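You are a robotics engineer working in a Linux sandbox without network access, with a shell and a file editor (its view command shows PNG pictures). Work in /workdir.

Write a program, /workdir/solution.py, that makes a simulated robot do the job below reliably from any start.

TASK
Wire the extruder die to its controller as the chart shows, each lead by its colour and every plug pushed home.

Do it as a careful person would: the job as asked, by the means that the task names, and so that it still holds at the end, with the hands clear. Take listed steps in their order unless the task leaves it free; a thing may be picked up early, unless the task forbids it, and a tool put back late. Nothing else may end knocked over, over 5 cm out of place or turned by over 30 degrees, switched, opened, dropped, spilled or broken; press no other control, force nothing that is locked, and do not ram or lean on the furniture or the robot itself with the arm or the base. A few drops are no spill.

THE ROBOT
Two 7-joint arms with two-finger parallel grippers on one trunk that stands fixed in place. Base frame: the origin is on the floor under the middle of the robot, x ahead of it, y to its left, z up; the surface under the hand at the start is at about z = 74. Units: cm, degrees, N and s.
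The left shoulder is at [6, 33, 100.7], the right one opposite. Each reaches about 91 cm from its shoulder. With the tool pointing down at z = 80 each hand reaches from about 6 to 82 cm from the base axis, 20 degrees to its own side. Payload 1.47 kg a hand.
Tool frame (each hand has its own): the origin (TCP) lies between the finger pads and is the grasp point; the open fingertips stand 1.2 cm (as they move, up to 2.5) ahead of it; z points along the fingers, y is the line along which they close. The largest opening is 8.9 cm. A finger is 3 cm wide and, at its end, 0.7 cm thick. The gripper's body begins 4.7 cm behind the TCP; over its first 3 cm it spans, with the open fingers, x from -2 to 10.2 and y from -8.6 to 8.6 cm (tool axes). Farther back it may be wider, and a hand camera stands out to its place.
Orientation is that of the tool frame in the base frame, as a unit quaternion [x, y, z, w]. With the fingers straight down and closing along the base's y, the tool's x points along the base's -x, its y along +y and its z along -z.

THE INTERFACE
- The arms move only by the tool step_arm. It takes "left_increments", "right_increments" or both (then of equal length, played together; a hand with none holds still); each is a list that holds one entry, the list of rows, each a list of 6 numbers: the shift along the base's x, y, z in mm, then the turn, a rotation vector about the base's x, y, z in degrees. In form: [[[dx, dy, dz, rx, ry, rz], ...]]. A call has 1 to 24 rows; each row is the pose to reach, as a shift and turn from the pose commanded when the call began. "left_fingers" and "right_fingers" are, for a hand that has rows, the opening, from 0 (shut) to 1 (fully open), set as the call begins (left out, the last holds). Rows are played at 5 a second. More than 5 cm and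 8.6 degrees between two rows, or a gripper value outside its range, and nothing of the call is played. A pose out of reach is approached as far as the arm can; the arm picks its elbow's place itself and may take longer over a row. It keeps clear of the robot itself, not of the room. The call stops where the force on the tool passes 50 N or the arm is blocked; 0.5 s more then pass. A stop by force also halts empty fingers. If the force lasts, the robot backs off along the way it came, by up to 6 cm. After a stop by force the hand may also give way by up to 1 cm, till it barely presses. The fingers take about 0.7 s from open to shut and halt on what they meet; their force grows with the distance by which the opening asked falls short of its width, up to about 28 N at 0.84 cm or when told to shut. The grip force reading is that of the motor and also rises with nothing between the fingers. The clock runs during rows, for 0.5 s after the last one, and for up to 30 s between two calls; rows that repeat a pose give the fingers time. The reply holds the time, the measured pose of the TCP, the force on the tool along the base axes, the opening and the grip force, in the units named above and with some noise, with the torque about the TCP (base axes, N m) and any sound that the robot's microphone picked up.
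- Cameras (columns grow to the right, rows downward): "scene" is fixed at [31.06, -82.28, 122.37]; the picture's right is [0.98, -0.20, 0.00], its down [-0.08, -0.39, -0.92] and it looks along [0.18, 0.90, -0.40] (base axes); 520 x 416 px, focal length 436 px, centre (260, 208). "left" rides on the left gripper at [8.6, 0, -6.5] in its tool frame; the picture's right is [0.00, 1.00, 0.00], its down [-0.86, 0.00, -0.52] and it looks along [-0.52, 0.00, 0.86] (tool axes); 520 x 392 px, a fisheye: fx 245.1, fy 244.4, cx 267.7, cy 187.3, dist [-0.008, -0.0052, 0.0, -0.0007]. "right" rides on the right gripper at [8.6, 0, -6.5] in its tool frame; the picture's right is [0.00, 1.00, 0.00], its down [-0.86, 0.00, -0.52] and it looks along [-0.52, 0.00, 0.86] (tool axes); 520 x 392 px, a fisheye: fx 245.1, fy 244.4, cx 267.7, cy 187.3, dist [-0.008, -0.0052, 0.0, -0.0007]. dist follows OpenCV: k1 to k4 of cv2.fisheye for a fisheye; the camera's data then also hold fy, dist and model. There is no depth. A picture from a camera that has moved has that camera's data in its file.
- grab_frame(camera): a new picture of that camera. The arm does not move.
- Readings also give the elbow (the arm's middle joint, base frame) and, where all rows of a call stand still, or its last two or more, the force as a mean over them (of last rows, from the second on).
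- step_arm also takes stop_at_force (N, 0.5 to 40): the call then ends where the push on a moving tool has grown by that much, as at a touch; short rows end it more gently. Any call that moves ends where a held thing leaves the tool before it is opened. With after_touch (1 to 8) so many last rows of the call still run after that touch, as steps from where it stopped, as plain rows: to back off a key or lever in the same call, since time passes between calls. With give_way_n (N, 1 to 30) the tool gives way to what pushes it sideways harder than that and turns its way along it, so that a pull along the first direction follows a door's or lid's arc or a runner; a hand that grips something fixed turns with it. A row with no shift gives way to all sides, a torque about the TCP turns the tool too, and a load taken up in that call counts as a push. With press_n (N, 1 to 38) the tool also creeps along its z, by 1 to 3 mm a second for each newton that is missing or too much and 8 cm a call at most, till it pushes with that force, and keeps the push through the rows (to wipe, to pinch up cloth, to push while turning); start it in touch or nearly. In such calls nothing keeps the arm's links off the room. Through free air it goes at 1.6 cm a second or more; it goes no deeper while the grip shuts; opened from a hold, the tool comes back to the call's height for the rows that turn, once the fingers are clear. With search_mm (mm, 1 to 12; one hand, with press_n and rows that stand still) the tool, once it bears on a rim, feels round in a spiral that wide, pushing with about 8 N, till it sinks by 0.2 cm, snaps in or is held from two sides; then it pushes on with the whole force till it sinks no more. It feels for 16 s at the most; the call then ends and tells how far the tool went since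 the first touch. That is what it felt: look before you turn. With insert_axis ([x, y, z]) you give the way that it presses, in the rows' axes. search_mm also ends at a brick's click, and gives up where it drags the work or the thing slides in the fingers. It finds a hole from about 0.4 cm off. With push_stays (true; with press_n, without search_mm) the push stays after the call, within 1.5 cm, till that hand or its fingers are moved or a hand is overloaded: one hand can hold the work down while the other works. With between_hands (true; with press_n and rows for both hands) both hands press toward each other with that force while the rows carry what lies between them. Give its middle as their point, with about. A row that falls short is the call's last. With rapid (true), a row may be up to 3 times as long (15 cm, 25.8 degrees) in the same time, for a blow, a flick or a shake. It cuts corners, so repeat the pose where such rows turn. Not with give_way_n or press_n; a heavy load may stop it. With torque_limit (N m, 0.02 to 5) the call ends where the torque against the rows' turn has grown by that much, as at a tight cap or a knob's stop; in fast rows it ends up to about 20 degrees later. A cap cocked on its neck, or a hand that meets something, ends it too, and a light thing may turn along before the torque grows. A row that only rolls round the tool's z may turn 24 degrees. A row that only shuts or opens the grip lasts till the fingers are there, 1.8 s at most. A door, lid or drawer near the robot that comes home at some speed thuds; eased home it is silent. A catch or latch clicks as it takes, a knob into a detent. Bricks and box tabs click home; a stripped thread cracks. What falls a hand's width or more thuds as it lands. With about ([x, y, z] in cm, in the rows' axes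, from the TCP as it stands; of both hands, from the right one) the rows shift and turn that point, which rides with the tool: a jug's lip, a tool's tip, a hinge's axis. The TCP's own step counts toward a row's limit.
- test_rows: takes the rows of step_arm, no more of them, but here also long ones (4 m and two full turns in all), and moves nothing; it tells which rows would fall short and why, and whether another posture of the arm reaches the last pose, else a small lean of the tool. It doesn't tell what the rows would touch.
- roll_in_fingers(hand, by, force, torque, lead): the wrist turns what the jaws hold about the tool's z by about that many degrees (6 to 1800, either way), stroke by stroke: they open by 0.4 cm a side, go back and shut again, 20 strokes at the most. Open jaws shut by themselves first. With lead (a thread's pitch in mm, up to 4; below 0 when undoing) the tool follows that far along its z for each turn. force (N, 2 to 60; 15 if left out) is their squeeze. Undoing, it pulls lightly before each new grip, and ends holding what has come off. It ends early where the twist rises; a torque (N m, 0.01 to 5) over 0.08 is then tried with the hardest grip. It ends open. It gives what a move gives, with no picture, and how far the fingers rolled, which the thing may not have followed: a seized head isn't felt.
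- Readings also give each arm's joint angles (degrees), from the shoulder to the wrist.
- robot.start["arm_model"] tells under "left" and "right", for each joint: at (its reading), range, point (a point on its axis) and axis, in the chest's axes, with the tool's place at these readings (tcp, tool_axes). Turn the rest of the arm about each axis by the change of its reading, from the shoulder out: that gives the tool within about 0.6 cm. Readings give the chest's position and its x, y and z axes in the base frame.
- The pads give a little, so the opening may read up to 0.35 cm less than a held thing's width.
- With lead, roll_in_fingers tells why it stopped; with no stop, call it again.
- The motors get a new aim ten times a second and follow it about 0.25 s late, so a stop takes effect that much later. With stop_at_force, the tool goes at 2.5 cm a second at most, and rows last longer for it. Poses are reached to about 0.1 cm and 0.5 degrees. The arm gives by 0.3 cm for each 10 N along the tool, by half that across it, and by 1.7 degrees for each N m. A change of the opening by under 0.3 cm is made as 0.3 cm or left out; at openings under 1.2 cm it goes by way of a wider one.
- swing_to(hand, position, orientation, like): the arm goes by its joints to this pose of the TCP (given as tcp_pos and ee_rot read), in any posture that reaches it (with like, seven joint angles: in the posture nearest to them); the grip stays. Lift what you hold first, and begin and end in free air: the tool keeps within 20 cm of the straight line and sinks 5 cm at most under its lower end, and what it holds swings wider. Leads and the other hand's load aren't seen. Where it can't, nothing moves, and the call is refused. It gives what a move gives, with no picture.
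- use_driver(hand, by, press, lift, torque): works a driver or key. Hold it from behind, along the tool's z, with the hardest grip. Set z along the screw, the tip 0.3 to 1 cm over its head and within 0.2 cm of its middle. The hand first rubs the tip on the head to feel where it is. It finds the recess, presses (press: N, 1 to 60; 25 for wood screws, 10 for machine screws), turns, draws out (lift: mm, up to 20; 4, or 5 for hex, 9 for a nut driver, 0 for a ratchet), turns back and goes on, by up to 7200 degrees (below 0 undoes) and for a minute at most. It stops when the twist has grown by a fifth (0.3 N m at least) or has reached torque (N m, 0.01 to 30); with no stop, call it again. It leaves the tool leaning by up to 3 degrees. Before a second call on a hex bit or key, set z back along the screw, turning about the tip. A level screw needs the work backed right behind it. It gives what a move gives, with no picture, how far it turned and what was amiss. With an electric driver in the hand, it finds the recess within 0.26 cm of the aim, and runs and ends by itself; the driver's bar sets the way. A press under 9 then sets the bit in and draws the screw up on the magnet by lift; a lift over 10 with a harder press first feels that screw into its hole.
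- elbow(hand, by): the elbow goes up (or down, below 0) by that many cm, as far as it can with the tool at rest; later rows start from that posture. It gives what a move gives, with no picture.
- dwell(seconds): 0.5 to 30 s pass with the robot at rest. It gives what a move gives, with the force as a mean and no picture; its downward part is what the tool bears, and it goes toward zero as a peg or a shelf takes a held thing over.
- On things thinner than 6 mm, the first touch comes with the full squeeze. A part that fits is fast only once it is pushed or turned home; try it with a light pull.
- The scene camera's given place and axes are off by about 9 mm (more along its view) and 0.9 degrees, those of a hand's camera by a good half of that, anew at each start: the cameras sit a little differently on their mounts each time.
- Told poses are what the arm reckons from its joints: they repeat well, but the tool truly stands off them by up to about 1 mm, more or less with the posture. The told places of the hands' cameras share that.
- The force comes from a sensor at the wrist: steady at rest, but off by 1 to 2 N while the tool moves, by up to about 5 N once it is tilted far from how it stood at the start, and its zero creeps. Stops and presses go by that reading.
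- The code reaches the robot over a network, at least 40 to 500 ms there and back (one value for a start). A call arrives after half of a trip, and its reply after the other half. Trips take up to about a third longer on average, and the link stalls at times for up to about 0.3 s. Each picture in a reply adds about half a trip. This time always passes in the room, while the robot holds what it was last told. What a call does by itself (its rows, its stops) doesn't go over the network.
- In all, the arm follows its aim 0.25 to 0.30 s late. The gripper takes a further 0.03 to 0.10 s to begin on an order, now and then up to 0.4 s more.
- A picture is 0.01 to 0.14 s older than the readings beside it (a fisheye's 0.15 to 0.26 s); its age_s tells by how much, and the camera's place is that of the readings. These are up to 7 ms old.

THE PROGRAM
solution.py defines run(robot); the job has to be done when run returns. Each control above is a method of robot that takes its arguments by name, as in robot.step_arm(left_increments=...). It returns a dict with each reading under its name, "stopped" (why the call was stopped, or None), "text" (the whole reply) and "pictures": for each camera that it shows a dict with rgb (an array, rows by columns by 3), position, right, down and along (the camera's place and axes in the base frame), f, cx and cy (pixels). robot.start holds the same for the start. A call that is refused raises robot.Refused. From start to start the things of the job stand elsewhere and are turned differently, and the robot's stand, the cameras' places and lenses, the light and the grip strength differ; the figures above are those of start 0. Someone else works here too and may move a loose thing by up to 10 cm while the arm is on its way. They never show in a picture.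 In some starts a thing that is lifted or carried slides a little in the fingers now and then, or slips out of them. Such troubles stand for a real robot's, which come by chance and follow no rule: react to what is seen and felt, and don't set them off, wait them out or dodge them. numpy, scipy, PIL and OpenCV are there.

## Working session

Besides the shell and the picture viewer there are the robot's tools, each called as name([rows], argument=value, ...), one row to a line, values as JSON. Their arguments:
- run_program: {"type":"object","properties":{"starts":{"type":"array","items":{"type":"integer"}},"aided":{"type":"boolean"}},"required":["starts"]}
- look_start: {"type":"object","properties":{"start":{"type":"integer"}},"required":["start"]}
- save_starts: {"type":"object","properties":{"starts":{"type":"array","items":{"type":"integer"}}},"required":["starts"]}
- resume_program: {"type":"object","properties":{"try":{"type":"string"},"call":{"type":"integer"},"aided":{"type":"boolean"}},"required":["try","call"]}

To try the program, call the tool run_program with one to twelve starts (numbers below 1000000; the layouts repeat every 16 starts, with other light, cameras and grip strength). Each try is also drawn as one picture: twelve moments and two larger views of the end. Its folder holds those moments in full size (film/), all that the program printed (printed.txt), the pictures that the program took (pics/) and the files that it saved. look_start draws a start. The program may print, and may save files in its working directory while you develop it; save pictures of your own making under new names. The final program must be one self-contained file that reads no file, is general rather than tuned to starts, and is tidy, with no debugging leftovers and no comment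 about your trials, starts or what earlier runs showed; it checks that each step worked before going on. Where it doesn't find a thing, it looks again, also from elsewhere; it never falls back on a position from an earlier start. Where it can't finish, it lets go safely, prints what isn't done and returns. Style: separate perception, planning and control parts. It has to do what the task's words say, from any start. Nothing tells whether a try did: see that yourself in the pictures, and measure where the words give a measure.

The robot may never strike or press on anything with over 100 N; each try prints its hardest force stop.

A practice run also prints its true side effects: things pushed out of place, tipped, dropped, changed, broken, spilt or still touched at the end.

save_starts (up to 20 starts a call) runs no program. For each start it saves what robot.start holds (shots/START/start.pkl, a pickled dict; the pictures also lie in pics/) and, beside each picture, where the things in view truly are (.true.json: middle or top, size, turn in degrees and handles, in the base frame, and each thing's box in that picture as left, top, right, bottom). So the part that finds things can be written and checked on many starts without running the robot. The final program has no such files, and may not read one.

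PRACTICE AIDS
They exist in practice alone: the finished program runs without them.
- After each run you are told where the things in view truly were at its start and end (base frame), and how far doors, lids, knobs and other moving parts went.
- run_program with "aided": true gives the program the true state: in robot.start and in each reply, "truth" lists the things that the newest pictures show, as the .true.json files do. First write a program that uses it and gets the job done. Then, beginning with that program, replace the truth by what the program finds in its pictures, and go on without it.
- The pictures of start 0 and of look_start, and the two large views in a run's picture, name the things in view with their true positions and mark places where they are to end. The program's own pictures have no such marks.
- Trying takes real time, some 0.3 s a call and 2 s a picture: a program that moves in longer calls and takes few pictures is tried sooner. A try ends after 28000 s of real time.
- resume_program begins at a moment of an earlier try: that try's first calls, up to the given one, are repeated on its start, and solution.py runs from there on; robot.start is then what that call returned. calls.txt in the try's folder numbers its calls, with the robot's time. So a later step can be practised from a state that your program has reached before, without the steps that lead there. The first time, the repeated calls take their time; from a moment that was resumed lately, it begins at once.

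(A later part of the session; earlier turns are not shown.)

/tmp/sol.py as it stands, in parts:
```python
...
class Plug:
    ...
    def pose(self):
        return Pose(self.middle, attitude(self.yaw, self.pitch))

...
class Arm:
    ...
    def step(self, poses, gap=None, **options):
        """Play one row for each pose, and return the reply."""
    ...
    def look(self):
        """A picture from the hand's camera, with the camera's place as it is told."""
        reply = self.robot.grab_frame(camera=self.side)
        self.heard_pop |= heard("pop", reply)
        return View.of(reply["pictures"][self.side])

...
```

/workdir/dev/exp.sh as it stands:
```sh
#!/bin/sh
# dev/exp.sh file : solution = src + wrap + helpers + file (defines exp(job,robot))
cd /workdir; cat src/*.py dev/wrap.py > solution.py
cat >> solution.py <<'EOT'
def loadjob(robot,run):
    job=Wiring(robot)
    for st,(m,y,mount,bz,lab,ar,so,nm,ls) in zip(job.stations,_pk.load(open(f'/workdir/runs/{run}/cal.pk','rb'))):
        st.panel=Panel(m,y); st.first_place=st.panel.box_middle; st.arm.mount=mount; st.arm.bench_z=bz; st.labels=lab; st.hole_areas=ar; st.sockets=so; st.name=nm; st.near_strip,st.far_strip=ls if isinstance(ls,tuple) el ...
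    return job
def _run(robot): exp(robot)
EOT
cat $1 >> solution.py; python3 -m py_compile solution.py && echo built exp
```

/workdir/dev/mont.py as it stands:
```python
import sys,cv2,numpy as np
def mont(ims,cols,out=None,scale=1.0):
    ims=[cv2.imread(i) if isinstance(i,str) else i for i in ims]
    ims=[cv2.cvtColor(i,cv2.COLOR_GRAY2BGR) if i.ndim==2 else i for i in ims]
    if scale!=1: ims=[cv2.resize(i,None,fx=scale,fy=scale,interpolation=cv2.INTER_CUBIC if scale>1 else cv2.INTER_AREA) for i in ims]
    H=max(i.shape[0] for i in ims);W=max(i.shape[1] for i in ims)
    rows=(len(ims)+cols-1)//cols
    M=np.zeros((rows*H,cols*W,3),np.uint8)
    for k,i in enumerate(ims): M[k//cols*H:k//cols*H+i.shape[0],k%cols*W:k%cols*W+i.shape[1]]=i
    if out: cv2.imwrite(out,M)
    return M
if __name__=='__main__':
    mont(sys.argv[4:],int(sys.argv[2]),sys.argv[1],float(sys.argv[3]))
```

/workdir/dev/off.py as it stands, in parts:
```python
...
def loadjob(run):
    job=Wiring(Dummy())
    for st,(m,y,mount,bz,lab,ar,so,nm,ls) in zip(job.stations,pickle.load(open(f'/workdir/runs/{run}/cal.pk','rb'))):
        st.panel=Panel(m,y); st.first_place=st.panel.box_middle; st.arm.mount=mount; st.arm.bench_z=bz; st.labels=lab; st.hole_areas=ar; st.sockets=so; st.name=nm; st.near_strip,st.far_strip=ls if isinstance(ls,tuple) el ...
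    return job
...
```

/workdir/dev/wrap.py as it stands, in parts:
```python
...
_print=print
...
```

run_program(starts=[109,110,111,117,124,121])

```text
start 109: the program ran to its end; ended at 989 s after 494 calls; force stops 1, the hardest at 96 N; side effects: none; picture: runs/019_start109/film.png
truly, at the start (base frame, cm): yellow lead middle [38.8, 8.4, 74.2]; yellow plug middle [36.7, 34.6, 74.6], turned 5.0 degrees; yellow plug middle [40.9, -17.9, 74.6], turned -175.0 degrees; red lead middle [51.3, -0.3, 74.4]; red plug middle [46.7, 25.2, 74.6], turned 13.0 degrees; red plug middle [57.9, -25.3, 74.6], turned -158.0 degrees; blue lead middle [56.2, 20.1, 74.3]; blue plug middle [55.2, 46.1, 74.6], turned 3.0 degrees; blue plug middle [57.5, -5.9, 75.0], turned -175.0 degrees; green lead middle [51.9, 2.4, 74.2]; green plug middle [53.3, 28.7, 74.6], turned -3.0 degrees; green plug middle [49.7, -23.7, 74.6], turned 178.0 degrees; black lead middle [57.1, 0.3, 74.2]; black plug middle [60.4, 26.0, 74.6], turned -7.0 degrees; black plug middle [53.6, -25.2, 74.6], turned -180.0 degrees
truly, at the end (base frame, cm): yellow lead middle [51.7, 11.3, 76.2]; yellow plug middle [63.4, 23.8, 78.9], turned -96.0 degrees; yellow plug middle [64.8, -3.3, 78.9], turned -103.0 degrees; red lead middle [54.4, 20.3, 75.9]; red plug middle [63.0, 39.2, 74.6], turned -74.0 degrees; red plug middle [65.0, 0.7, 79.0], turned -102.0 degrees; blue lead middle [52.1, 5.9, 75.6]; blue plug middle [63.1, 19.8, 78.8], turned -97.0 degrees; blue plug middle [62.7, -11.0, 78.8], turned -104.0 degrees; green lead middle [55.0, 12.8, 76.3]; green plug middle [64.7, 31.7, 78.9], turned -96.0 degrees; green plug middle [63.9, -7.2, 78.9], turned -103.0 degrees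; black lead middle [54.3, 16.2, 76.0]; black plug middle [64.0, 27.8, 78.9], turned -96.0 degrees; black plug middle [66.4, 4.5, 78.9], turned -103.0 degrees; heater controller middle [72.3, -5.0, 81.2], turned -103.0 degrees
While the black plug was laid down, the left hand was stoppe
Stopping: the left hand was stopped on its way: it fell shor
Not done: the red lead isn't plugged into the die on the lef

start 110: the program ran to its end; ended at 655 s after 280 calls; force stops 0; side effects: none; picture: runs/019_start110/film.png
truly, at the start (base frame, cm): yellow lead middle [39.0, -3.8, 74.3]; yellow plug middle [34.6, 22.1, 74.6], turned 10.0 degrees; yellow plug middle [43.5, -29.7, 74.6], turned -170.0 degrees; red lead middle [44.6, -11.9, 74.2]; red plug middle [48.5, 13.9, 74.6], turned -9.0 degrees; red plug middle [40.7, -37.7, 74.6], turned 171.0 degrees; blue lead middle [56.0, -3.7, 74.4]; blue plug middle [51.5, 20.8, 74.6], turned -5.0 degrees; blue plug middle [60.0, -28.4, 74.6], turned 168.0 degrees; green lead middle [56.3, -2.9, 74.3]; green plug middle [56.7, 23.3, 74.6], turned -1.0 degrees; green plug middle [56.2, -28.9, 74.6], turned -177.0 degrees; black lead middle [54.5, -9.8, 74.3]; black plug middle [59.4, 15.6, 74.6], turned -4.0 degrees; black plug middle [49.1, -35.2, 74.6], turned 169.0 degrees; heater controller middle [74.5, -21.1, 81.2], turned -87.0 degrees
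truly, at the end (base frame, cm): yellow lead middle [56.7, -6.0, 75.9]; yellow plug middle [67.8, 9.5, 78.9], turned -90.0 degrees; yellow plug middle [66.8, -21.5, 78.9], turned -87.0 degrees; red lead middle [58.4, 0.9, 76.2]; red plug middle [67.7, 21.5, 78.9], turned -89.0 degrees; red plug middle [66.3, -17.4, 78.9], turned -89.0 degrees; blue lead middle [58.7, -9.5, 76.5]; blue plug middle [67.5, 5.6, 78.9], turned -91.0 degrees; blue plug middle [67.0, -29.5, 78.9], turned -87.0 degrees; green lead middle [60.9, -4.1, 76.5]; green plug middle [67.9, 17.5, 78.9], turned -90.0 degrees; green plug middle [67.0, -25.4, 78.9], turned -88.0 degrees; black lead middle [56.6, -2.7, 75.6]; black plug middle [67.5, 13.5, 78.9], turned -90.0 degrees; black plug middle [66.1, -13.6, 78.9], turned -85.0 degrees; heater controller middle [74.5, -21.1, 81.2], turned -87.0 degrees

start 111: the program ran to its end; ended at 718 s after 309 calls; force stops 0; side effects: none; picture: runs/019_start111/film.png
truly, at the start (base frame, cm): yellow lead middle [34.1, -2.1, 74.2]; yellow plug middle [29.1, 23.7, 74.6], turned 11.0 degrees; yellow plug middle [39.1, -27.9, 74.6], turned -169.0 degrees; red lead middle [40.1, -3.1, 74.2]; red plug middle [37.3, 22.8, 74.6], turned 6.0 degrees; red plug middle [42.8, -29.0, 74.6], turned -174.0 degrees; blue lead middle [51.2, 16.1, 74.4]; blue plug middle [47.1, 40.8, 74.6], turned 0.0 degrees; blue plug middle [51.8, -8.7, 74.7], turned 170.0 degrees; green lead middle [51.0, -5.8, 74.2]; green plug middle [46.3, 20.0, 74.6], turned 9.0 degrees; green plug middle [55.8, -31.5, 74.6], turned -170.0 degrees; black lead middle [50.8, 5.6, 74.4]; black plug middle [50.2, 31.4, 74.6], turned 3.0 degrees; black plug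 middle [50.1, -20.0, 74.6], turned -176.0 degrees; heater controller middle [63.1, -14.1, 81.2], turned -88.0 degrees
truly, at the end (base frame, cm): yellow lead middle [44.9, -1.5, 76.1]; yellow plug middle [56.7, 13.7, 78.9], turned -98.0 degrees; yellow plug middle [55.4, -14.4, 78.9], turned -88.0 degrees; red lead middle [49.2, 5.7, 76.6]; red plug middle [58.3, 25.6, 78.9], turned -97.0 degrees; red plug middle [55.0, -10.3, 78.9], turned -88.0 degrees; blue lead middle [49.3, -2.1, 76.8]; blue plug middle [55.9, 9.8, 78.9], turned -99.0 degrees; blue plug middle [55.5, -22.4, 78.9], turned -88.0 degrees; green lead middle [49.5, 1.1, 76.1]; green plug middle [57.9, 21.6, 78.9], turned -99.0 degrees; green plug middle [55.6, -18.3, 78.9], turned -88.0 degrees; black lead middle [48.6, 0.0, 76.4]; black plug middle [57.0, 17.6, 78.9], turned -96.0 degrees; black plug middle [54.9, -6.4, 78.9], turned -87.0 degrees; heater controller middle [63.1, -14.1, 81.2], turned -88.0 degrees

start 117: the program ran to its end; ended at 371 s after 208 calls; force stops 0; side effects: none; picture: runs/019_start117/film.png
truly, at the start (base frame, cm): yellow lead middle [34.3, -0.1, 74.2]; yellow plug middle [37.8, 26.0, 74.6], turned -8.0 degrees; yellow plug middle [30.7, -26.2, 74.6], turned 172.0 degrees; red lead middle [41.8, -5.2, 74.2]; red plug middle [43.8, 20.8, 74.6], turned -4.0 degrees; red plug middle [39.9, -31.2, 74.6], turned 176.0 degrees; blue lead middle [48.7, 1.3, 74.4]; blue plug middle [46.6, 26.9, 74.6], turned 2.0 degrees; blue plug middle [50.8, -24.3, 74.6], turned -178.0 degrees; green lead middle [49.5, -4.8, 74.3]; green plug middle [51.5, 20.6, 74.6], turned -9.0 degrees; green plug middle [45.7, -29.8, 74.6], turned 168.0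 degrees; black lead middle [53.9, -5.7, 74.2]; black plug middle [54.8, 20.3, 74.6], turned -2.0 degrees; black plug middle [53.1, -31.8, 74.6], turned 178.0 degrees; heater controller middle [67.2, -11.8, 81.2], turned -92.0 degrees
truly, at the end (base frame, cm): yellow lead middle [34.3, -0.1, 74.2]; yellow plug middle [37.8, 26.0, 74.6], turned -8.0 degrees; yellow plug middle [30.7, -26.2, 74.6], turned 172.0 degrees; red lead middle [41.8, -5.2, 74.2]; red plug middle [43.8, 20.8, 74.6], turned -4.0 degrees; red plug middle [39.9, -31.2, 74.6], turned 176.0 degrees; blue lead middle [48.7, 1.3, 74.4]; blue plug middle [46.6, 26.9, 74.6], turned 2.0 degrees; blue plug middle [50.8, -24.3, 74.6], turned -178.0 degrees; green lead middle [49.5, -4.8, 74.3]; green plug middle [51.5, 20.6, 74.6], turned -9.0 degrees; green plug middle [45.7, -29.8, 74.6], turned 168.0 degrees; black lead middle [53.9, -5.7, 74.2]; black plug middle [54.8, 20.3, 74.6], turned -2.0 degrees; black plug middle [53.1, -31.8, 74.6], turned 178.0 degrees; extruder die middle [68.0, 14.5, 85.7], turned -69.0 degrees
Stopping: there is no room for the hand at the blue socket o
Not done: the red lead isn't plugged into the die on the lef
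Not done: the black lead isn't plugged into the die on the l
Not done: the green lead isn't plugged into the die on the l
Not done: the yellow lead isn't plugged into the die on the 
Not done: the blue lead isn't plugged into the die on the le
Not done: the red lead isn't plugged into the controller on 
Not done: the black lead isn't plugged into the controller o
Not done: the green lead isn't plugged into the controller o
Not done: the yellow lead isn't plugged into the controller 
Not done: the blue lead isn't plugged into the controller on

start 124: the program ran to its end; ended at 726 s after 298 calls; force stops 0; side effects: none; picture: runs/019_start124/film.png
truly, at the start (base frame, cm): yellow lead middle [26.5, 9.3, 74.2]; yellow plug middle [25.2, 35.6, 74.6], turned 3.0 degrees; yellow plug middle [27.8, -17.0, 74.6], turned -177.0 degrees; red lead middle [41.7, 26.9, 74.4]; red plug middle [45.7, 52.3, 74.6], turned -9.0 degrees; red plug middle [38.8, 1.3, 74.6], turned 175.0 degrees; blue lead middle [44.2, 19.6, 74.3]; blue plug middle [46.5, 45.1, 74.6], turned -4.0 degrees; blue plug middle [42.2, -6.0, 74.6], turned 175.0 degrees; green lead middle [42.9, 9.0, 74.4]; green plug middle [47.1, 34.2, 74.6], turned -12.0 degrees; green plug middle [38.3, -16.2, 74.6], turned 168.0 degrees; black lead middle [51.3, 9.1, 74.2]; black plug middle [50.6, 35.2, 74.6], turned 2.0 degrees; black plug middle [52.1, -17.0, 74.6], turned -178.0 degrees; heater controller middle [60.9, 1.7, 81.2], turned -96.0 degrees
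truly, at the end (base frame, cm): yellow lead middle [40.1, 14.2, 76.3]; yellow plug middle [53.0, 24.3, 78.9], turned -93.0 degrees; yellow plug middle [53.2, 2.5, 78.9], turned -96.0 degrees; red lead middle [41.6, 21.4, 76.0]; red plug middle [53.2, 36.3, 78.9], turned -92.0 degrees; red plug middle [53.4, 6.5, 78.9], turned -96.0 degrees; blue lead middle [41.9, 10.8, 76.1]; blue plug middle [52.6, 20.2, 78.9], turned -92.0 degrees; blue plug middle [52.1, -5.4, 78.9], turned -96.0 degrees; green lead middle [42.1, 15.5, 76.2]; green plug middle [53.3, 32.2, 78.9], turned -92.0 degrees; green plug middle [52.8, -1.4, 78.9], turned -96.0 degrees; black lead middle [42.5, 15.3, 76.4]; black plug middle [52.9, 28.3, 78.9], turned -92.0 degrees; black plug middle [53.8, 10.5, 78.9], turned -96.0 degrees; heater controller middle [60.9, 1.7, 81.2], turned -96.0 degrees

start 121: the program ran to its end; ended at 631 s after 288 calls; force stops 0; side effects: none; picture: runs/019_start121/film.png
truly, at the start (base frame, cm): yellow lead middle [30.1, 14.5, 74.2]; yellow plug middle [27.0, 40.6, 74.6], turned 7.0 degrees; yellow plug middle [33.1, -11.6, 74.6], turned -173.0 degrees; red lead middle [49.8, 20.5, 74.5]; red plug middle [46.8, 45.9, 74.6], turned 1.0 degrees; red plug middle [52.5, -4.9, 74.6], turned 177.0 degrees; blue lead middle [48.2, 17.9, 74.2]; blue plug middle [54.2, 43.2, 74.6], turned -13.0 degrees; blue plug middle [42.3, -7.5, 74.6], turned 167.0 degrees; green lead middle [45.8, 8.3, 74.3]; green plug middle [45.3, 34.6, 74.6], turned 0.0 degrees; green plug middle [45.6, -18.0, 74.6], turned -180.0 degrees; black lead middle [51.6, 8.4, 74.4]; black plug middle [51.4, 34.3, 74.8], turned 7.0 degrees; black plug middle [50.3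, -17.5, 74.6], turned 179.0 degrees; heater controller middle [62.3, -8.7, 81.2], turned -90.0 degrees
truly, at the end (base frame, cm): yellow lead middle [44.0, 3.3, 76.1]; yellow plug middle [58.1, 16.7, 78.9], turned -87.0 degrees; yellow plug middle [54.6, -8.7, 78.9], turned -90.0 degrees; red lead middle [45.9, 12.1, 76.0]; red plug middle [57.3, 28.7, 78.9], turned -87.0 degrees; red plug middle [54.4, -4.7, 78.9], turned -90.0 degrees; blue lead middle [45.2, 0.7, 76.6]; blue plug middle [58.1, 12.8, 78.9], turned -89.0 degrees; blue plug middle [54.3, -16.7, 78.9], turned -90.0 degrees; green lead middle [47.0, 5.8, 75.9]; green plug middle [57.8, 24.7, 78.9], turned -87.0 degrees; green plug middle [54.6, -12.7, 78.9], turned -90.0 degrees; black lead middle [46.2, 8.8, 76.0]; black plug middle [57.7, 20.7, 79.0], turned -88.0 degrees; black plug middle [54.4, -0.7, 78.9], turned -90.0 degrees; heater controller middle [62.3, -8.7, 81.2], turned -90.0 degrees
```

```bash
cd /workdir; sh dev/sum.sh 019_start109 | sed 's/ [0-9]*:swing//g; s/Not done[^>]*//g' | cut -c1-260; sed -n '/CHART/,$p' runs/019_start117/log.txt | head -26 | cut -c1-150
```

```text
## 019_start109
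29:swing
60 d bla 60,26 y84 WAY body(c1.49 r-16) lay33,19
73 d gre 53,28 y87 WAY body(c1.72 r0) lay42,24
85 c blu 52,-5 y-86 body(c2.07 r0) 90:HARDSTOP <90 the fingers closed to 0.00 cm at the blue plug.>
96 c blu 54,-6 y-92 body(c1.73 r0) lay57,-1
109 c blu 57,-1 y-98 OK 
124 d blu 54,35 y84 (nosink) OK 
138 d red 47,25 y95 OK 0.45,-0.09,0.03
153 c red 55,-11 y-72 body(c1.88 r0) lay38,2
166 c red 36,-0 y-93 OK -0.50,0.02,0.07
184 d gre 42,28 y124 OK 0.33,-0.09,-0.09
199 c gre 50,-14 y-93 body(c1.23 r0) lay48,-9
212 c gre 48,-12 y-91 body(c1.84 r0) lay49,-9
225 c gre 48,-11 y-92 OK 
240 c bla 54,-22 y-88 OK 
256 d bla 33,21 y178 <268 the left hand was stopped with the plug: it fell short.> lay50,37 <269 While the black plug was laid down, the left hand was stopped with the plug: it fell short.> TRACK0.93,-0.29,0.14,0.4
278 d bla 58,35 y40 <280 the black plug isn't where it was seen.>
283 c yel 41,-18 y-85 OK 
298 d bla 59,35 y40 cable(c5.08 r0) lay58,43 307:heard: pop [blu 0.08] [gre 0.02] [red None] [bla -0.12] [blu -0.04] [gre -0.11] [red None] [yel -0.11]
321 c red 62,5 y-29 <324 the red plug isn't where it was seen.>
329 c red 53,18 y84 cable(c3.66 r0) lay45,29
350 d red 63,42 y-64 hook(c2.35 r0) <354 something is under the fingers at the red plug.>
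359 d red 62,41 y-66 hook(c2.54 r0) <363 something is under the fingers at the red plug.>
368 d bla 58,43 y48 OK 
382 d red 62,41 y-65 hook(c2.35 r0) <386 something is under the fingers at the red plug.>
391 c red 33,18 y-116 (nosink) OK 0.13,0.39,0.15
412 d red 63,39 y16 <414 the red plug isn't where it was seen.>
417 d yel 36,36 y93 OK -0.48,-0.10,-0.12
434 d red 63,39 y16 <436 the red plug isn't where it was seen.>
443 d red 63,40 y16 <445 the red plug isn't where it was seen.> <450 Trying NOTINPLACE controller> TRACK0.98,0.44,0.36,-1.5 <465 the left hand was stopped on its way: it fell short.> <478 the left hand was stopped on its way: it fell short.> <491 Stopping: the
END real 1881 s, clock 989, calls 494, pics 129
--- CHART [('die', {'red': 0, 'black': 2, 'green': 1, 'yellow': 3, 'blue': 4}), ('controller', {'red': 1, 'black': 0, 'green': 3, 'yellow': 2, 'blue':
 59 t92 r n9  [ 59.24 -36.28 114.07] y0 l46.0 F1,0,-1 g 8.88 J76,-50,-58,123,-68,51,-140
 60 t94 l n9 fing=0 [62.77  3.09 93.41] y-1 l18.4 F-1,-1,0 g 0.0 J150,-39,-114,106,-44,35,-125
 61 t98 l n15 stop=4 [62.71  3.23 89.24] y-1 l18.9 F-1,-0,0 g 0.0 J153,-40,-120,108,-48,29,-122
 62 t102 l n20 stop=35 [62.89 -0.61 89.11] y-1 l18.7 F-10,24,4 g 0.0 J161,-43,-123,102,-50,33,-117
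 63 t104 l n7 stop=10 [62.92 -0.7  89.14] y-1 l18.8 F-1,-0,0 g 0.0 J160,-43,-122,102,-51,32,-117 the force on the tool changed by as much
 64 t105 l n4  [62.75  3.14 89.32] y-2 l19.0 F-1,0,0 g 0.0 J152,-42,-118,108,-50,30,-121
 65 t107 l n5  [62.69  3.15 93.37] y-2 l18.5 F-0,-1,0 g 0.0 J149,-39,-114,106,-45,35,-124
 66 t109 l n8 fing=1 [ 52.95  21.17 107.02] y0 l-12.9 F-0,0,0 g 8.88 J137,-32,-102,82,-24,102,-146
 67 swing_to left None [136.3, -33.3, -99.4, 81.3, -25.5, 102.8, -145.1]
 68 t113 r n10 fing=1 [ 46.71 -11.02  92.95] y-1 l17.9 F0,0,-0 g 8.88 J105,-23,-70,135,-46,48,-114
 69 PIC v069r
    track 0.99 [ 0.44 -2.6   0.  ] 2.6
 70 t116 r n4 fing=1 [ 57.13 -14.1   89.99] y1 l8.0 F0,-0,-0 g 8.88 J140,-32,-110,112,-42,56,-132
 71 PIC v071r
    track 0.99 [ 0.09 -0.08  0.  ] 0.0
 72 t119 r n7  [ 57.07 -35.93  89.99] y1 l8.1 F0,-0,-0 g 8.88 J104,-31,-100,120,-40,52,-157
 73 t121 l n8 fing=0 [62.52  0.63 93.29] y1 l18.5 F-0,-0,0 g 0.0 J153,-41,-114,103,-50,37,-116
 74 t125 l n15 stop=4 [62.51  0.63 89.39] y1 l18.9 F-1,-0,0 g 0.0 J155,-44,-118,105,-56,33,-113
 75 t128 l n10 stop=35 [62.66 -0.9  89.38] y1 l18.8 F-9,18,6 g 0.0 J159,-44,-120,102,-56,35,-111
 76 t129 l n5 stop=10 [62.63 -1.01 89.33] y1 l18.6 F-0,-0,-0 g 0.0 J158,-45,-119,102,-56,35,-111 the force on the tool changed by as much
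 77 t130 l n3  [62.45  0.62 89.41] y1 l19.0 F-1,-1,0 g 0.0 J155,-44,-118,105,-57,33,-112
 78 t132 l n5  [62.54  0.61 93.3 ] y1 l18.8 F-0,-0,0 g 0.0 J152,-43,-112,103,-53,38,-115
 79 t134 l n8 fing=1 [ 52.94  21.17 107.04] y-0 l-13.1 F-0,-0,-0 g 8.88 J136,-35,-98,81,-27,104,-145
 80 t137 r n8 fing=1 [ 47.09 -14.29  93.  ] y1 l18.1 F0,-0,-0 g 8.88 J89,-21,-60,138,-40,43,-125
 81 PIC v081r
```

```bash
cd /workdir && sed -n '/^ 84 /,/^ 97 /p' runs/019_start109/log.txt | cut -c1-200; python3 dev/mont.py /tmp/m.png 2 1.3 runs/019_start109/v060r.png runs/019_start109/v085r.png runs/019_start109/v087r.png runs/019_start109/v098r.png
```

```text
 84 PIC v084l
 85 PIC v085r
    loose bla 54,-25,-93 | bla 34,19,105 | blu 52,-5,-86 | blu 55,46,94 | gre 50,-24,-91 | gre 42,25,83 | red 47,25,103 | red 58,-25,-70 | yel 41,-18,-86 | yel 36,34,96
=== NEXT ('controller', 'blue [51.7  -5.34 74.6 ] y-86 p0', 'body gap2.7 w1.60 c1.94 y-86 roll0 [51.7  -5.34 77.  ]', '') 
 86 t136 r n12 fing=0.33 [ 52.08 -11.17  85.11] y-86 l-20.0 F0,0,0 g 2.88 J32,14,-13,122,34,44,-99
 87 PIC v087r
--- CLOSE blue [51.67 -5.52 74.6 ] y-87 p0 body gap2.7 w1.60 c2.07 y-87 roll0 [51.67 -5.52 77.  ] 
 88 t139 r n7 fing=0.3 [51.74 -5.54 78.5 ] y-87 l-0.1 F0,0,0 g 2.88 J46,28,-16,113,12,41,-70
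 89 t141 r n7 stop=4 [51.65 -5.49 77.08] y-87 l-0.1 F0,-0,0 g 2.88 J46,29,-16,113,12,39,-70
 90 t143 r n4 fing=0 [50.73 -5.19 76.76] y-86 l2.7 F-1,-0,1 g 0.0 J50,29,-18,116,8,36,-66 the force on the tool passed its limit a
>>> Trying again: the fingers closed to 0.00 cm at the blue plug.
 91 t144 r n4 fing=0.11 [50.69 -5.09 76.75] y-86 l2.2 F1,-0,4 g 0.96 J49,29,-17,116,9,37,-67
 92 t147 r n8  [50.31 -4.8  85.59] y-86 l2.3 F0,0,-0 g 0.99 J51,19,-18,114,4,48,-63
 93 PIC v093l
 94 t150 r n12 fing=1 [ 56.56 -12.96 106.97] y0 l-12.7 F0,-0,-0 g 8.83 J28,27,-13,63,9,103,-163
 95 swing_to right None [27.9, 27.2, -12.8, 62.6, 9.4, 103.0, -163.1]
 96 PIC v096r
    loose bla 54,-24,-107 | bla 34,19,114 | blu 54,-6,-92 | blu 55,46,93 | gre 50,-23,-91 | gre 42,26,86 | red 47,25,95 | red 58,-26,-72 | yel 36,34,96 | yel 41,-18,-86
=== NEXT ('controller', 'blue [53.74 -6.33 74.6 ] y-92 p-0', 'body gap2.7 w1.60 c1.58 y-92 roll0 [53.74 -6.33 76.6 ]', '') 
 97 t156 r n13 fing=0.33 [ 53.57 -12.2   85.09] y-92 l-20.2 F0,0,0 g 2.91 J33,15,-16,121,35,42,-96
```

View /tmp/m.png

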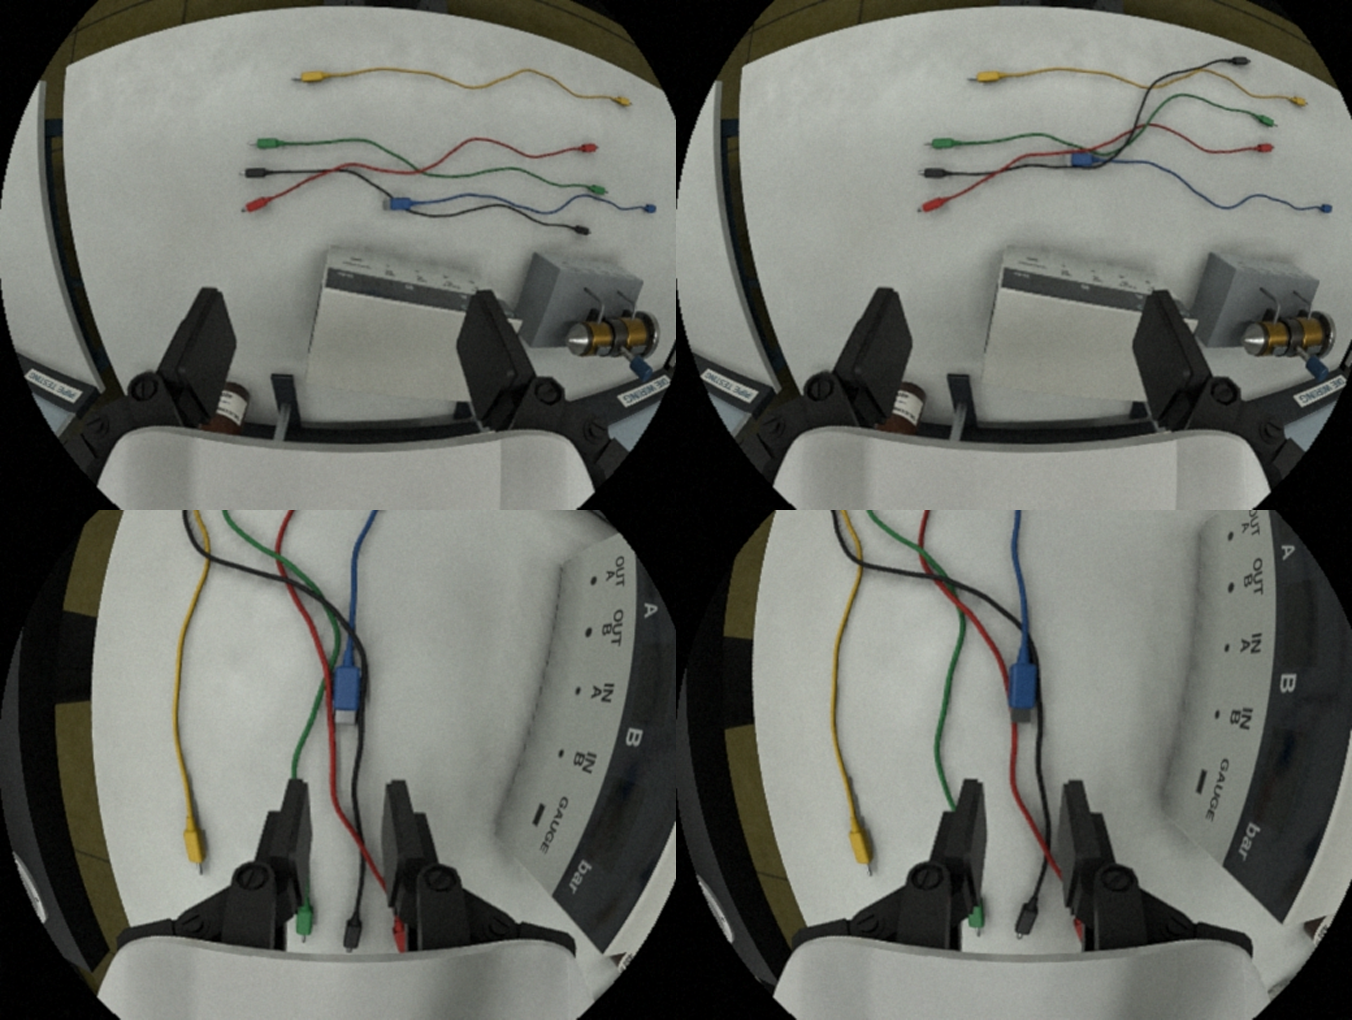

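```bash
cd /workdir && sed -n '/^256 /,/^272 /p;/^298 /,/^308 /p;/^450 /,/^467 /p' runs/019_start109/log.txt | grep -v PIC | cut -c1-170; python3 dev/mont.py /tmp/m.png 3 1.0 runs/019_start109/v25[2-8]l.png runs/019_start109/v300l.png runs/019_start109/v352l.png runs/019_start109/v414l.png runs/019_start109/v44[0-2]l.png; ls runs/019_start109/v25[2-8]l.png runs/019_start109/v44[0-2]l.png
```

```text
    loose bla 33,21,178 | yel 41,-18,-86 | yel 37,34,96
=== NEXT ('die', 'black [33.47 21.4  74.53] y178 p-0', 'exact gap2.6 w1.30 c0.00 y178 roll0 [34.57 21.36 76.82]', '') 
257 t540 l n21 fing=0.33 [32.62 24.05 88.8 ] y148 l-17.8 F1,0,0 g 2.88 J-145,52,155,174,-25,40,2
258 t542 l n5 fing=0.33 [29.49 22.43 86.43] y168 l-19.6 F1,0,1 g 2.88 J-140,58,159,181,-36,41,38
259 t542 l n21  [29.57 22.52 86.57] y167 l-19.5 F1,0,1 g 2.88 J-140,58,158,181,-36,41,36
260 swing_to left None [-91.4, 57.7, 137.4, 125.1, -35.5, 101.4, -125.7]
261 t551 l n21 fing=0.33 [29.2  22.3  89.02] y148 l-13.6 F1,0,1 g 2.88 J-132,60,153,174,-33,53,17
262 t553 l n5 fing=0.33 [28.24 21.79 86.11] y171 l-18.5 F1,0,0 g 2.88 J-134,59,158,181,-39,45,48
--- CLOSE black [33.17 21.63 74.53] y179 p0 exact gap2.6 w1.30 c0.00 y179 roll0 [34.27 21.62 76.82] 
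264 t556 l n9 fing=0.29 [34.61 21.58 78.39] y179 l13.8 F-0,0,0 g 2.56 J-99,0,118,150,7,43,13
265 t558 l n7 stop=4 [34.26 21.7  76.77] y179 l14.3 F-0,0,1 g 2.56 J-99,-6,119,151,15,41,7
266 t560 l n4 fing=0 [34.27 21.69 76.79] y179 l14.3 F-1,0,1 g 1.31 J-99,-6,119,150,15,41,7
267 t564 l n21  [51.68 26.   83.56] y56 l14.0 F1,0,0 g 1.31 J-114,-12,127,134,-6,33,-105
268 t566 l n11  [59.23 28.08 83.55] y-2 l14.6 F1,1,0 g 1.31 J-170,-15,175,127,-1,24,-175
>>> Trying again: the left hand was stopped with the plug: it fell short.
--- LAY 0 to [50.09 37.32 74.58] yaw -2
269 t568 l n13  [55.65 30.39 85.32] y-1 l14.5 F1,-0,1 g 1.31 J-171,-7,174,134,-3,24,-176
>>> While the black plug was laid down, the left hand was stopped with the plug: it fell short.
270 t570 l n4 fing=0.26 [55.74 30.46 85.3 ] y-2 l14.6 F1,-0,0 g 2.27 J-170,-7,174,134,-3,24,-176
271 t572 l n8  [53.47 30.26 94.  ] y-2 l14.6 F1,0,1 g 2.32 J-148,7,153,133,-9,39,-171
272 t574 l n2 fing=1 [51.32 28.96 92.83] y-5 l17.7 F1,-0,0 g 8.88 J-142,13,147,141,-12,32,-171
    loose bla 59,35,40 | yel 36,36,94
=== NEXT ('die', 'black [58.59 34.98 74.53] y40 p-0', 'cable gap1.8 w0.44 c4.51 y46 roll0 [55.22 32.08 76.43]', '') 
299 t624 l n7 fing=0.33 [58.   37.97 87.33] y46 l-20.1 F-1,1,0 g 2.88 J-59,51,69,92,-32,82,-120
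--- CLOSE black [58.7  34.97 74.53] y37 p-0 cable gap1.8 w0.44 c5.08 y46 roll0 [55.3  32.12 76.43] 
301 t626 l n7 fing=0.2 [55.31 32.12 78.04] y46 l0.2 F0,0,0 g 1.76 J-58,43,63,120,-52,51,-98
302 t628 l n7 stop=4 [55.25 32.14 76.54] y46 l0.2 F-0,0,2 g 1.76 J-57,44,61,120,-54,49,-97
303 t630 l n4 fing=0 [55.29 32.17 76.49] y46 l-0.0 F-0,1,2 g 0.32 J-56,44,61,120,-53,50,-97
--- LAY 0 to [58.2  42.97 74.52] yaw 46
304 t634 l n13  [55.1  39.89 77.86] y46 l-0.0 F5,-3,1 g 0.32 J-67,43,62,119,-52,50,-108
305 t635 l n6 stop=3 [55.22 39.88 77.38] y46 l0.2 F3,-2,1 g 0.32 J-66,44,62,119,-53,50,-107 the force on the tool changed by as much
306 t637 l n4 fing=0.15 [55.01 39.98 77.15] y46 l0.2 F0,0,0 g 1.31 J-67,44,62,120,-53,50,-107
307 t639 l n8  [54.94 40.04 86.23] y46 l0.2 F0,1,0 g 1.31 J-76,36,75,118,-42,58,-114 heard: pop
308 t641 l n8 fing=1 [51.36 29.01 92.85] y-5 l18.2 F1,-0,1 g 8.88 J-96,41,107,137,-57,50,-140
>>> Trying NOTINPLACE controller
451 t923 r n6 fing=1 [51.82 -1.29 92.85] y-11 l17.8 F0,-0,0 g 8.88 J-22,27,70,111,-49,58,-99
    track 0.98 [0.44 0.36 0.  ] -1.5
453 t925 r n4 fing=1 [62.16 -2.8  89.84] y-13 l7.9 F-0,-0,0 g 8.88 J-10,47,58,84,-48,69,-112
    track 0.96 [-0.04 -0.02  0.  ] -0.1
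455 t927 r n7 fing=1 [ 56.89 -12.58 107.11] y-0 l-12.6 F0,-0,0 g 8.88 J-15,42,67,59,-30,109,-140
456 swing_to right None [-17.4, 56.3, 92.9, 56.4, -52.1, 118.7, -131.1]
    loose 
458 t931 l n5 fing=1 [ 44.5   40.71 106.93] y-0 l-12.7 F-0,1,0 g 8.88 J-96,36,110,103,-30,103,-162
460 t933 r n5 fing=1 [ 44.94 -16.71 106.92] y-0 l-12.9 F0,-0,0 g 8.88 J-48,57,112,96,-42,112,-117
    loose red 63,40,16
462 t937 l n7 fing=1 [ 61.38  49.19 106.87] y0 l-13.1 F-0,1,0 g 8.88 J-35,64,108,34,-88,134,-176
463 t940 l n10  [35.91 25.98 99.96] y0 l14.9 F1,0,0 g 8.88 J-72,95,138,146,-66,116,-105
464 swing_to left None [-91.4, 57.4, 137.4, 125.1, -35.7, 101.5, -125.6]
465 t944 l n11 fing=1 [ 61.87  48.49 107.03] y0 l-11.9 F-0,1,0 g 8.88 J-37,59,92,36,-71,127,-176
>>> Trying again: the left hand was stopped on its way: it fell short.
466 t946 l n5 fing=1 [ 56.43  36.62 106.97] y-0 l-12.9 F-0,1,1 g 8.88 J-51,60,106,71,-58,124,-148
runs/019_start109/v253l.png
runs/019_start109/v441l.png
```

View /tmp/m.png

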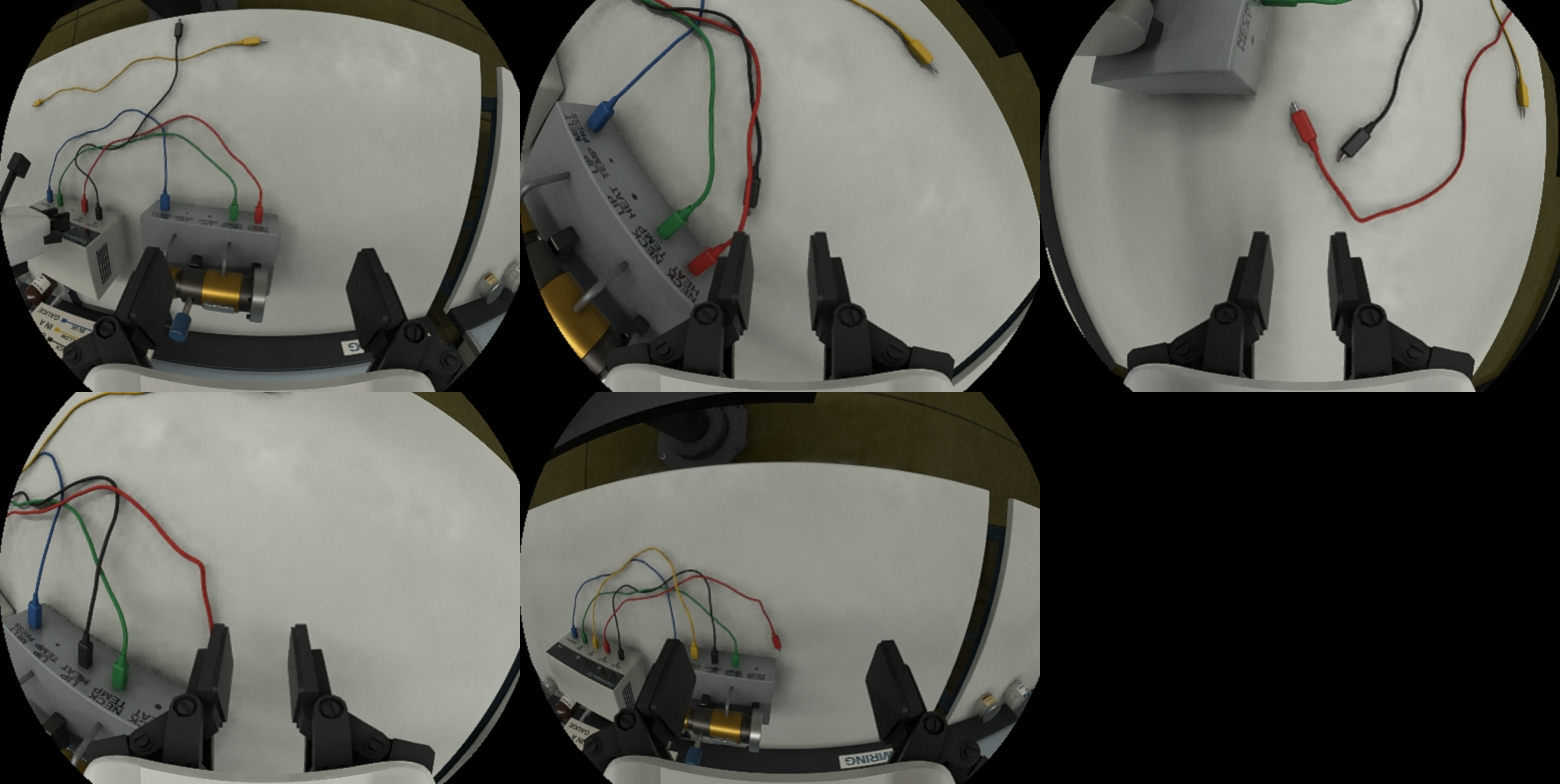

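```bash
cd /workdir && cat > dev/x_spike.py <<'EOT'
def exp(robot):
    job=loadjob(robot,'019_start109'); arm=job.stations[1].arm
    r=arm.step([arm.pose]*4,0.0); _print(r['text'][:600])
    arm.look()
EOT
sh dev/exp.sh dev/x_spike.py; grep -h -c "fing=0 .* g " runs/01[4-9]*/log.txt | paste -sd+ | bc; grep -h -A4 "CLOSE.*\(body\|cable\)" runs/01[4-9]*/log.txt | grep "n4 fing=0 " | awk '{for(i=1;i<=NF;i++) if($i=="g") printf "%s/%s ", $(i+1), $(i-1)}'
```

```text
built exp
1.36/F-1,0,3 1.36/F1,-0,1 1.39/F0,-0,3 1.67/F0,-0,2 1.36/F-1,0,2 1.29/F-0,-0,0 1.33/F-0,0,0 1.6/F-0,0,0 1.33/F-0,-0,0 1.37/F-1,0,2 1.33/F0,0,1 1.29/F-0,0,1 1.67/F-0,0,2 1.33/F-1,-0,2 1.28/F0,-0,0 1.6/F0,0,1 0.0/F-0,0,0 0.0/F-0,-0,0 1.6/F0,0,0 1.6/F0,0,0 1.6/F-0,0,0 1.6/F-0,0,0 1.6/F-0,0,0 1.6/F-0,0,0 0.0/F-0,-0,0 1.6/F-0,-0,2 1.44/F-0,1,3 1.37/F0,0,2 1.4/F-0,0,2 1.32/F-0,0,0 1.32/F-0,0,0 1.32/F0,-0,0 1.27/F0,-0,0 1.27/F-0,0,0 1.31/F0,0,1 1.44/F-1,-0,3 1.44/F0,-0,2 1.6/F-0,-1,1 1.6/F-1,-1,1 1.6/F-1,-0,0 1.6/F-1,-1,1 1.6/F-1,-0,0 1.33/F0,0,0 1.4/F0,0,1 1.33/F-0,0,0 1.27/F-0,-0,0 1.33/F0,0,0 1.33/F0,0,1 1.33/F-0,0,0 1.33/F0,0,0 1.27/F0,0,1 1.33/F0,0,0 1.27/F-0,-0,1 1.33/F0,0,1 1.33/F1,1,1 1.61/F-0,1,-1 1.27/F-0,0,-1 0.36/F-0,0,0 1.41/F-1,1,4 1.27/F-0,0,0 1.31/F0,0,0 0.32/F-0,0,0 1.67/F2,1,6 1.77/F0,0,2 1.6/F0,-0,0 1.4/F-0,-0,2 1.6/F0,0,0 1.32/F-0,0,1 1.32/F-0,0,0 1.36/F-0,-0,1 1.33/F-0,0,-0 1.67/F-0,1,2 1.31/F-0,-0,-0 1.31/F-0,0,0 1.67/F-0,0,3 0.32/F0,0,0 1.6/F0,0,0 1.31/F0,0,0 0.32/F0,0,0 1.64/F-1,0,3 1.37/F-0,-0,2 1.33/F-0,0,-0 1.4/F-0,-0,2 1.4/F0,0,3 1.33/F0,1,-1 1.61/F0,1,-1 1.33/F0,1,-1 1.31/F-0,0,0 1.41/F1,0,2 1.28/F0,0,0 0.0/F-1,-0,1 1.73/F0,0,1 1.31/F1,-0,1 1.31/F0,-0,-0 1.31/F0,0,0 0.32/F-0,1,2 0.29/F0,-0,0 1.28/F-0,-0,0 1.28/F-0,-0,0 1.31/F-0,-0,0 1.41/F-1,-1,3 1.66/F-0,0,2 1.37/F0,0,5 1.33/F-0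,-0,0 1.63/F0,-0,0 1.36/F-0,0,2 1.6/F0,0,1 1.36/F0,0,1 1.29/F0,-0,-0 1.31/F0,0,-0 bash: bc: command not found
```

resume_program(try="019_start109", call=89)

```text
start 109: the program ran to its end; ended at 143 s after 2 calls; force stops 1, the hardest at 96 N; side effects: dw green lead is still touched; picture: runs/020_start109/film.png
truly, at the start (base frame, cm): yellow lead middle [38.8, 8.4, 74.2]; yellow plug middle [36.7, 34.6, 74.6], turned 5.0 degrees; yellow plug middle [40.9, -17.9, 74.6], turned -175.0 degrees; red lead middle [51.3, -0.3, 74.4]; red plug middle [46.7, 25.2, 74.6], turned 13.0 degrees; red plug middle [57.9, -25.3, 74.6], turned -158.0 degrees; blue lead middle [56.2, 20.1, 74.3]; blue plug middle [55.2, 46.1, 74.6], turned 3.0 degrees; blue plug middle [57.5, -5.9, 75.0], turned -175.0 degrees; green lead middle [51.9, 2.4, 74.2]; green plug middle [53.3, 28.7, 74.6], turned -3.0 degrees; green plug middle [49.7, -23.7, 74.6], turned 178.0 degrees; black lead middle [57.1, 0.3, 74.2]; black plug middle [60.4, 26.0, 74.6], turned -7.0 degrees; black plug middle [53.6, -25.2, 74.6], turned -180.0 degrees
truly, at the end (base frame, cm): yellow lead middle [39.4, 8.4, 74.2]; yellow plug middle [36.7, 34.6, 74.6], turned 5.0 degrees; yellow plug middle [40.9, -17.9, 74.6], turned -175.0 degrees; red lead middle [50.6, -0.7, 74.4]; red plug middle [46.8, 24.9, 74.6], turned 4.0 degrees; red plug middle [58.4, -25.7, 74.6], turned -162.0 degrees; blue lead middle [54.8, 19.9, 74.3]; blue plug middle [55.2, 46.0, 74.6], turned 2.0 degrees; blue plug middle [53.5, -6.3, 74.8], turned 175.0 degrees; green lead middle [46.0, 1.7, 74.3]; green plug middle [42.1, 26.6, 74.6], turned -5.0 degrees; green plug middle [49.6, -23.5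, 74.6], turned 178.0 degrees; black lead middle [47.4, -1.4, 74.4]; black plug middle [33.4, 19.3, 74.6], turned 23.0 degrees; black plug middle [53.6, -24.1, 74.6], turned 163.0 degrees; heater controller middle [72.0, -5.1, 81.2], turned -101.0 degrees
clock: 142.8
left_tcp_pos: [56.18, 36.48, 106.93]
left_ee_rot: [0.002, 0.993, 0.001, -0.115]
left_contact_force: [-1.2, -0.5, -1.3]
left_mean force: [-0.78, 0.62, 0.22]
left_moment: [0.05, -0.12, -0.01]
left_finger_gap: 8.88
left_finger_force: 0.0
left_joint angles: [126.8, -40.6, -98.4, 73.5, -35.8, 109.5, -159.4]
left_elbow: [21.89, 45.59, 122.49]
right_tcp_pos: [50.72, -5.17, 76.75]
right_ee_rot: [0.685, 0.728, -0.002, 0.031]
right_contact_force: [-0.8, -0.3, 1.4]
right_mean force: [-1.64, -2.01, 9.32]
right_moment: [0.03, -0.08, -0.01]
right_finger_gap: 0.0
right_finger_force: 22.1
right_j
```

```bash
cd /workdir && cat > dev/x_spike.py <<'EOT'
def exp(robot):
    job=loadjob(robot,'019_start109'); arm=job.stations[1].arm
    for g in (2.5,2.15,1.8,1.3):
        r=arm.step([arm.pose]*2,g); _print(g,arm.gap,arm.pose.at,arm.force,r['stopped'],r['right_finger_force'])
EOT
sh dev/exp.sh dev/x_spike.py
```

```text
built exp
```

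resume_program(try="019_start109", call=89)

```text
start 109: the program ran to its end; ended at 151 s after 4 calls; force stops 0; side effects: dw red lead is still touched; dw black lead is still touched; picture: runs/021_start109/film.png
truly, at the start (base frame, cm): yellow lead middle [38.8, 8.4, 74.2]; yellow plug middle [36.7, 34.6, 74.6], turned 5.0 degrees; yellow plug middle [40.9, -17.9, 74.6], turned -175.0 degrees; red lead middle [51.3, -0.3, 74.4]; red plug middle [46.7, 25.2, 74.6], turned 13.0 degrees; red plug middle [57.9, -25.3, 74.6], turned -158.0 degrees; blue lead middle [56.2, 20.1, 74.3]; blue plug middle [55.2, 46.1, 74.6], turned 3.0 degrees; blue plug middle [57.5, -5.9, 75.0], turned -175.0 degrees; green lead middle [51.9, 2.4, 74.2]; green plug middle [53.3, 28.7, 74.6], turned -3.0 degrees; green plug middle [49.7, -23.7, 74.6], turned 178.0 degrees; black lead middle [57.1, 0.3, 74.2]; black plug middle [60.4, 26.0, 74.6], turned -7.0 degrees; black plug middle [53.6, -25.2, 74.6], turned -180.0 degrees
truly, at the end (base frame, cm): yellow lead middle [38.8, 8.4, 74.2]; yellow plug middle [36.7, 34.6, 74.6], turned 5.0 degrees; yellow plug middle [40.9, -17.9, 74.6], turned -175.0 degrees; red lead middle [50.1, -0.5, 74.4]; red plug middle [46.7, 25.2, 74.6], turned 12.0 degrees; blue lead middle [54.3, 20.1, 74.2]; blue plug middle [55.2, 46.1, 74.6], turned 3.0 degrees; blue plug middle [51.7, -5.7, 74.6], turned -176.0 degrees; green lead middle [46.3, 1.1, 74.3]; green plug middle [42.2, 25.6, 74.6], turned -7.0 degrees; black lead middle [46.2, -1.6, 74.5]; black plug middle [33.5, 19.7, 74.6], turned 15.0 degrees; heater controller middle [72.0, -5.1, 81.2], turned -101.0 degrees; extruder die middle [71.9, 26.9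, 85.7], turned -97.0 degrees; wiring chart middle [93.5, -6.5, 93.2], turned -88.0 degrees
2.5 2.48 [51.64 -5.47 77.12] [0.1 0.  0.1] None 0.5
2.15 2.24 [51.65 -5.47 77.14] [ 0.3 -0.2  0.4] None 2.1
1.8 2.11 [51.65 -5.47 77.14] [ 0.1 -0.2  0.5] None 8.1
1.3 1.89 [51.65 -5.5  77.12] [1.3 1.  2.2] None 16.0
```

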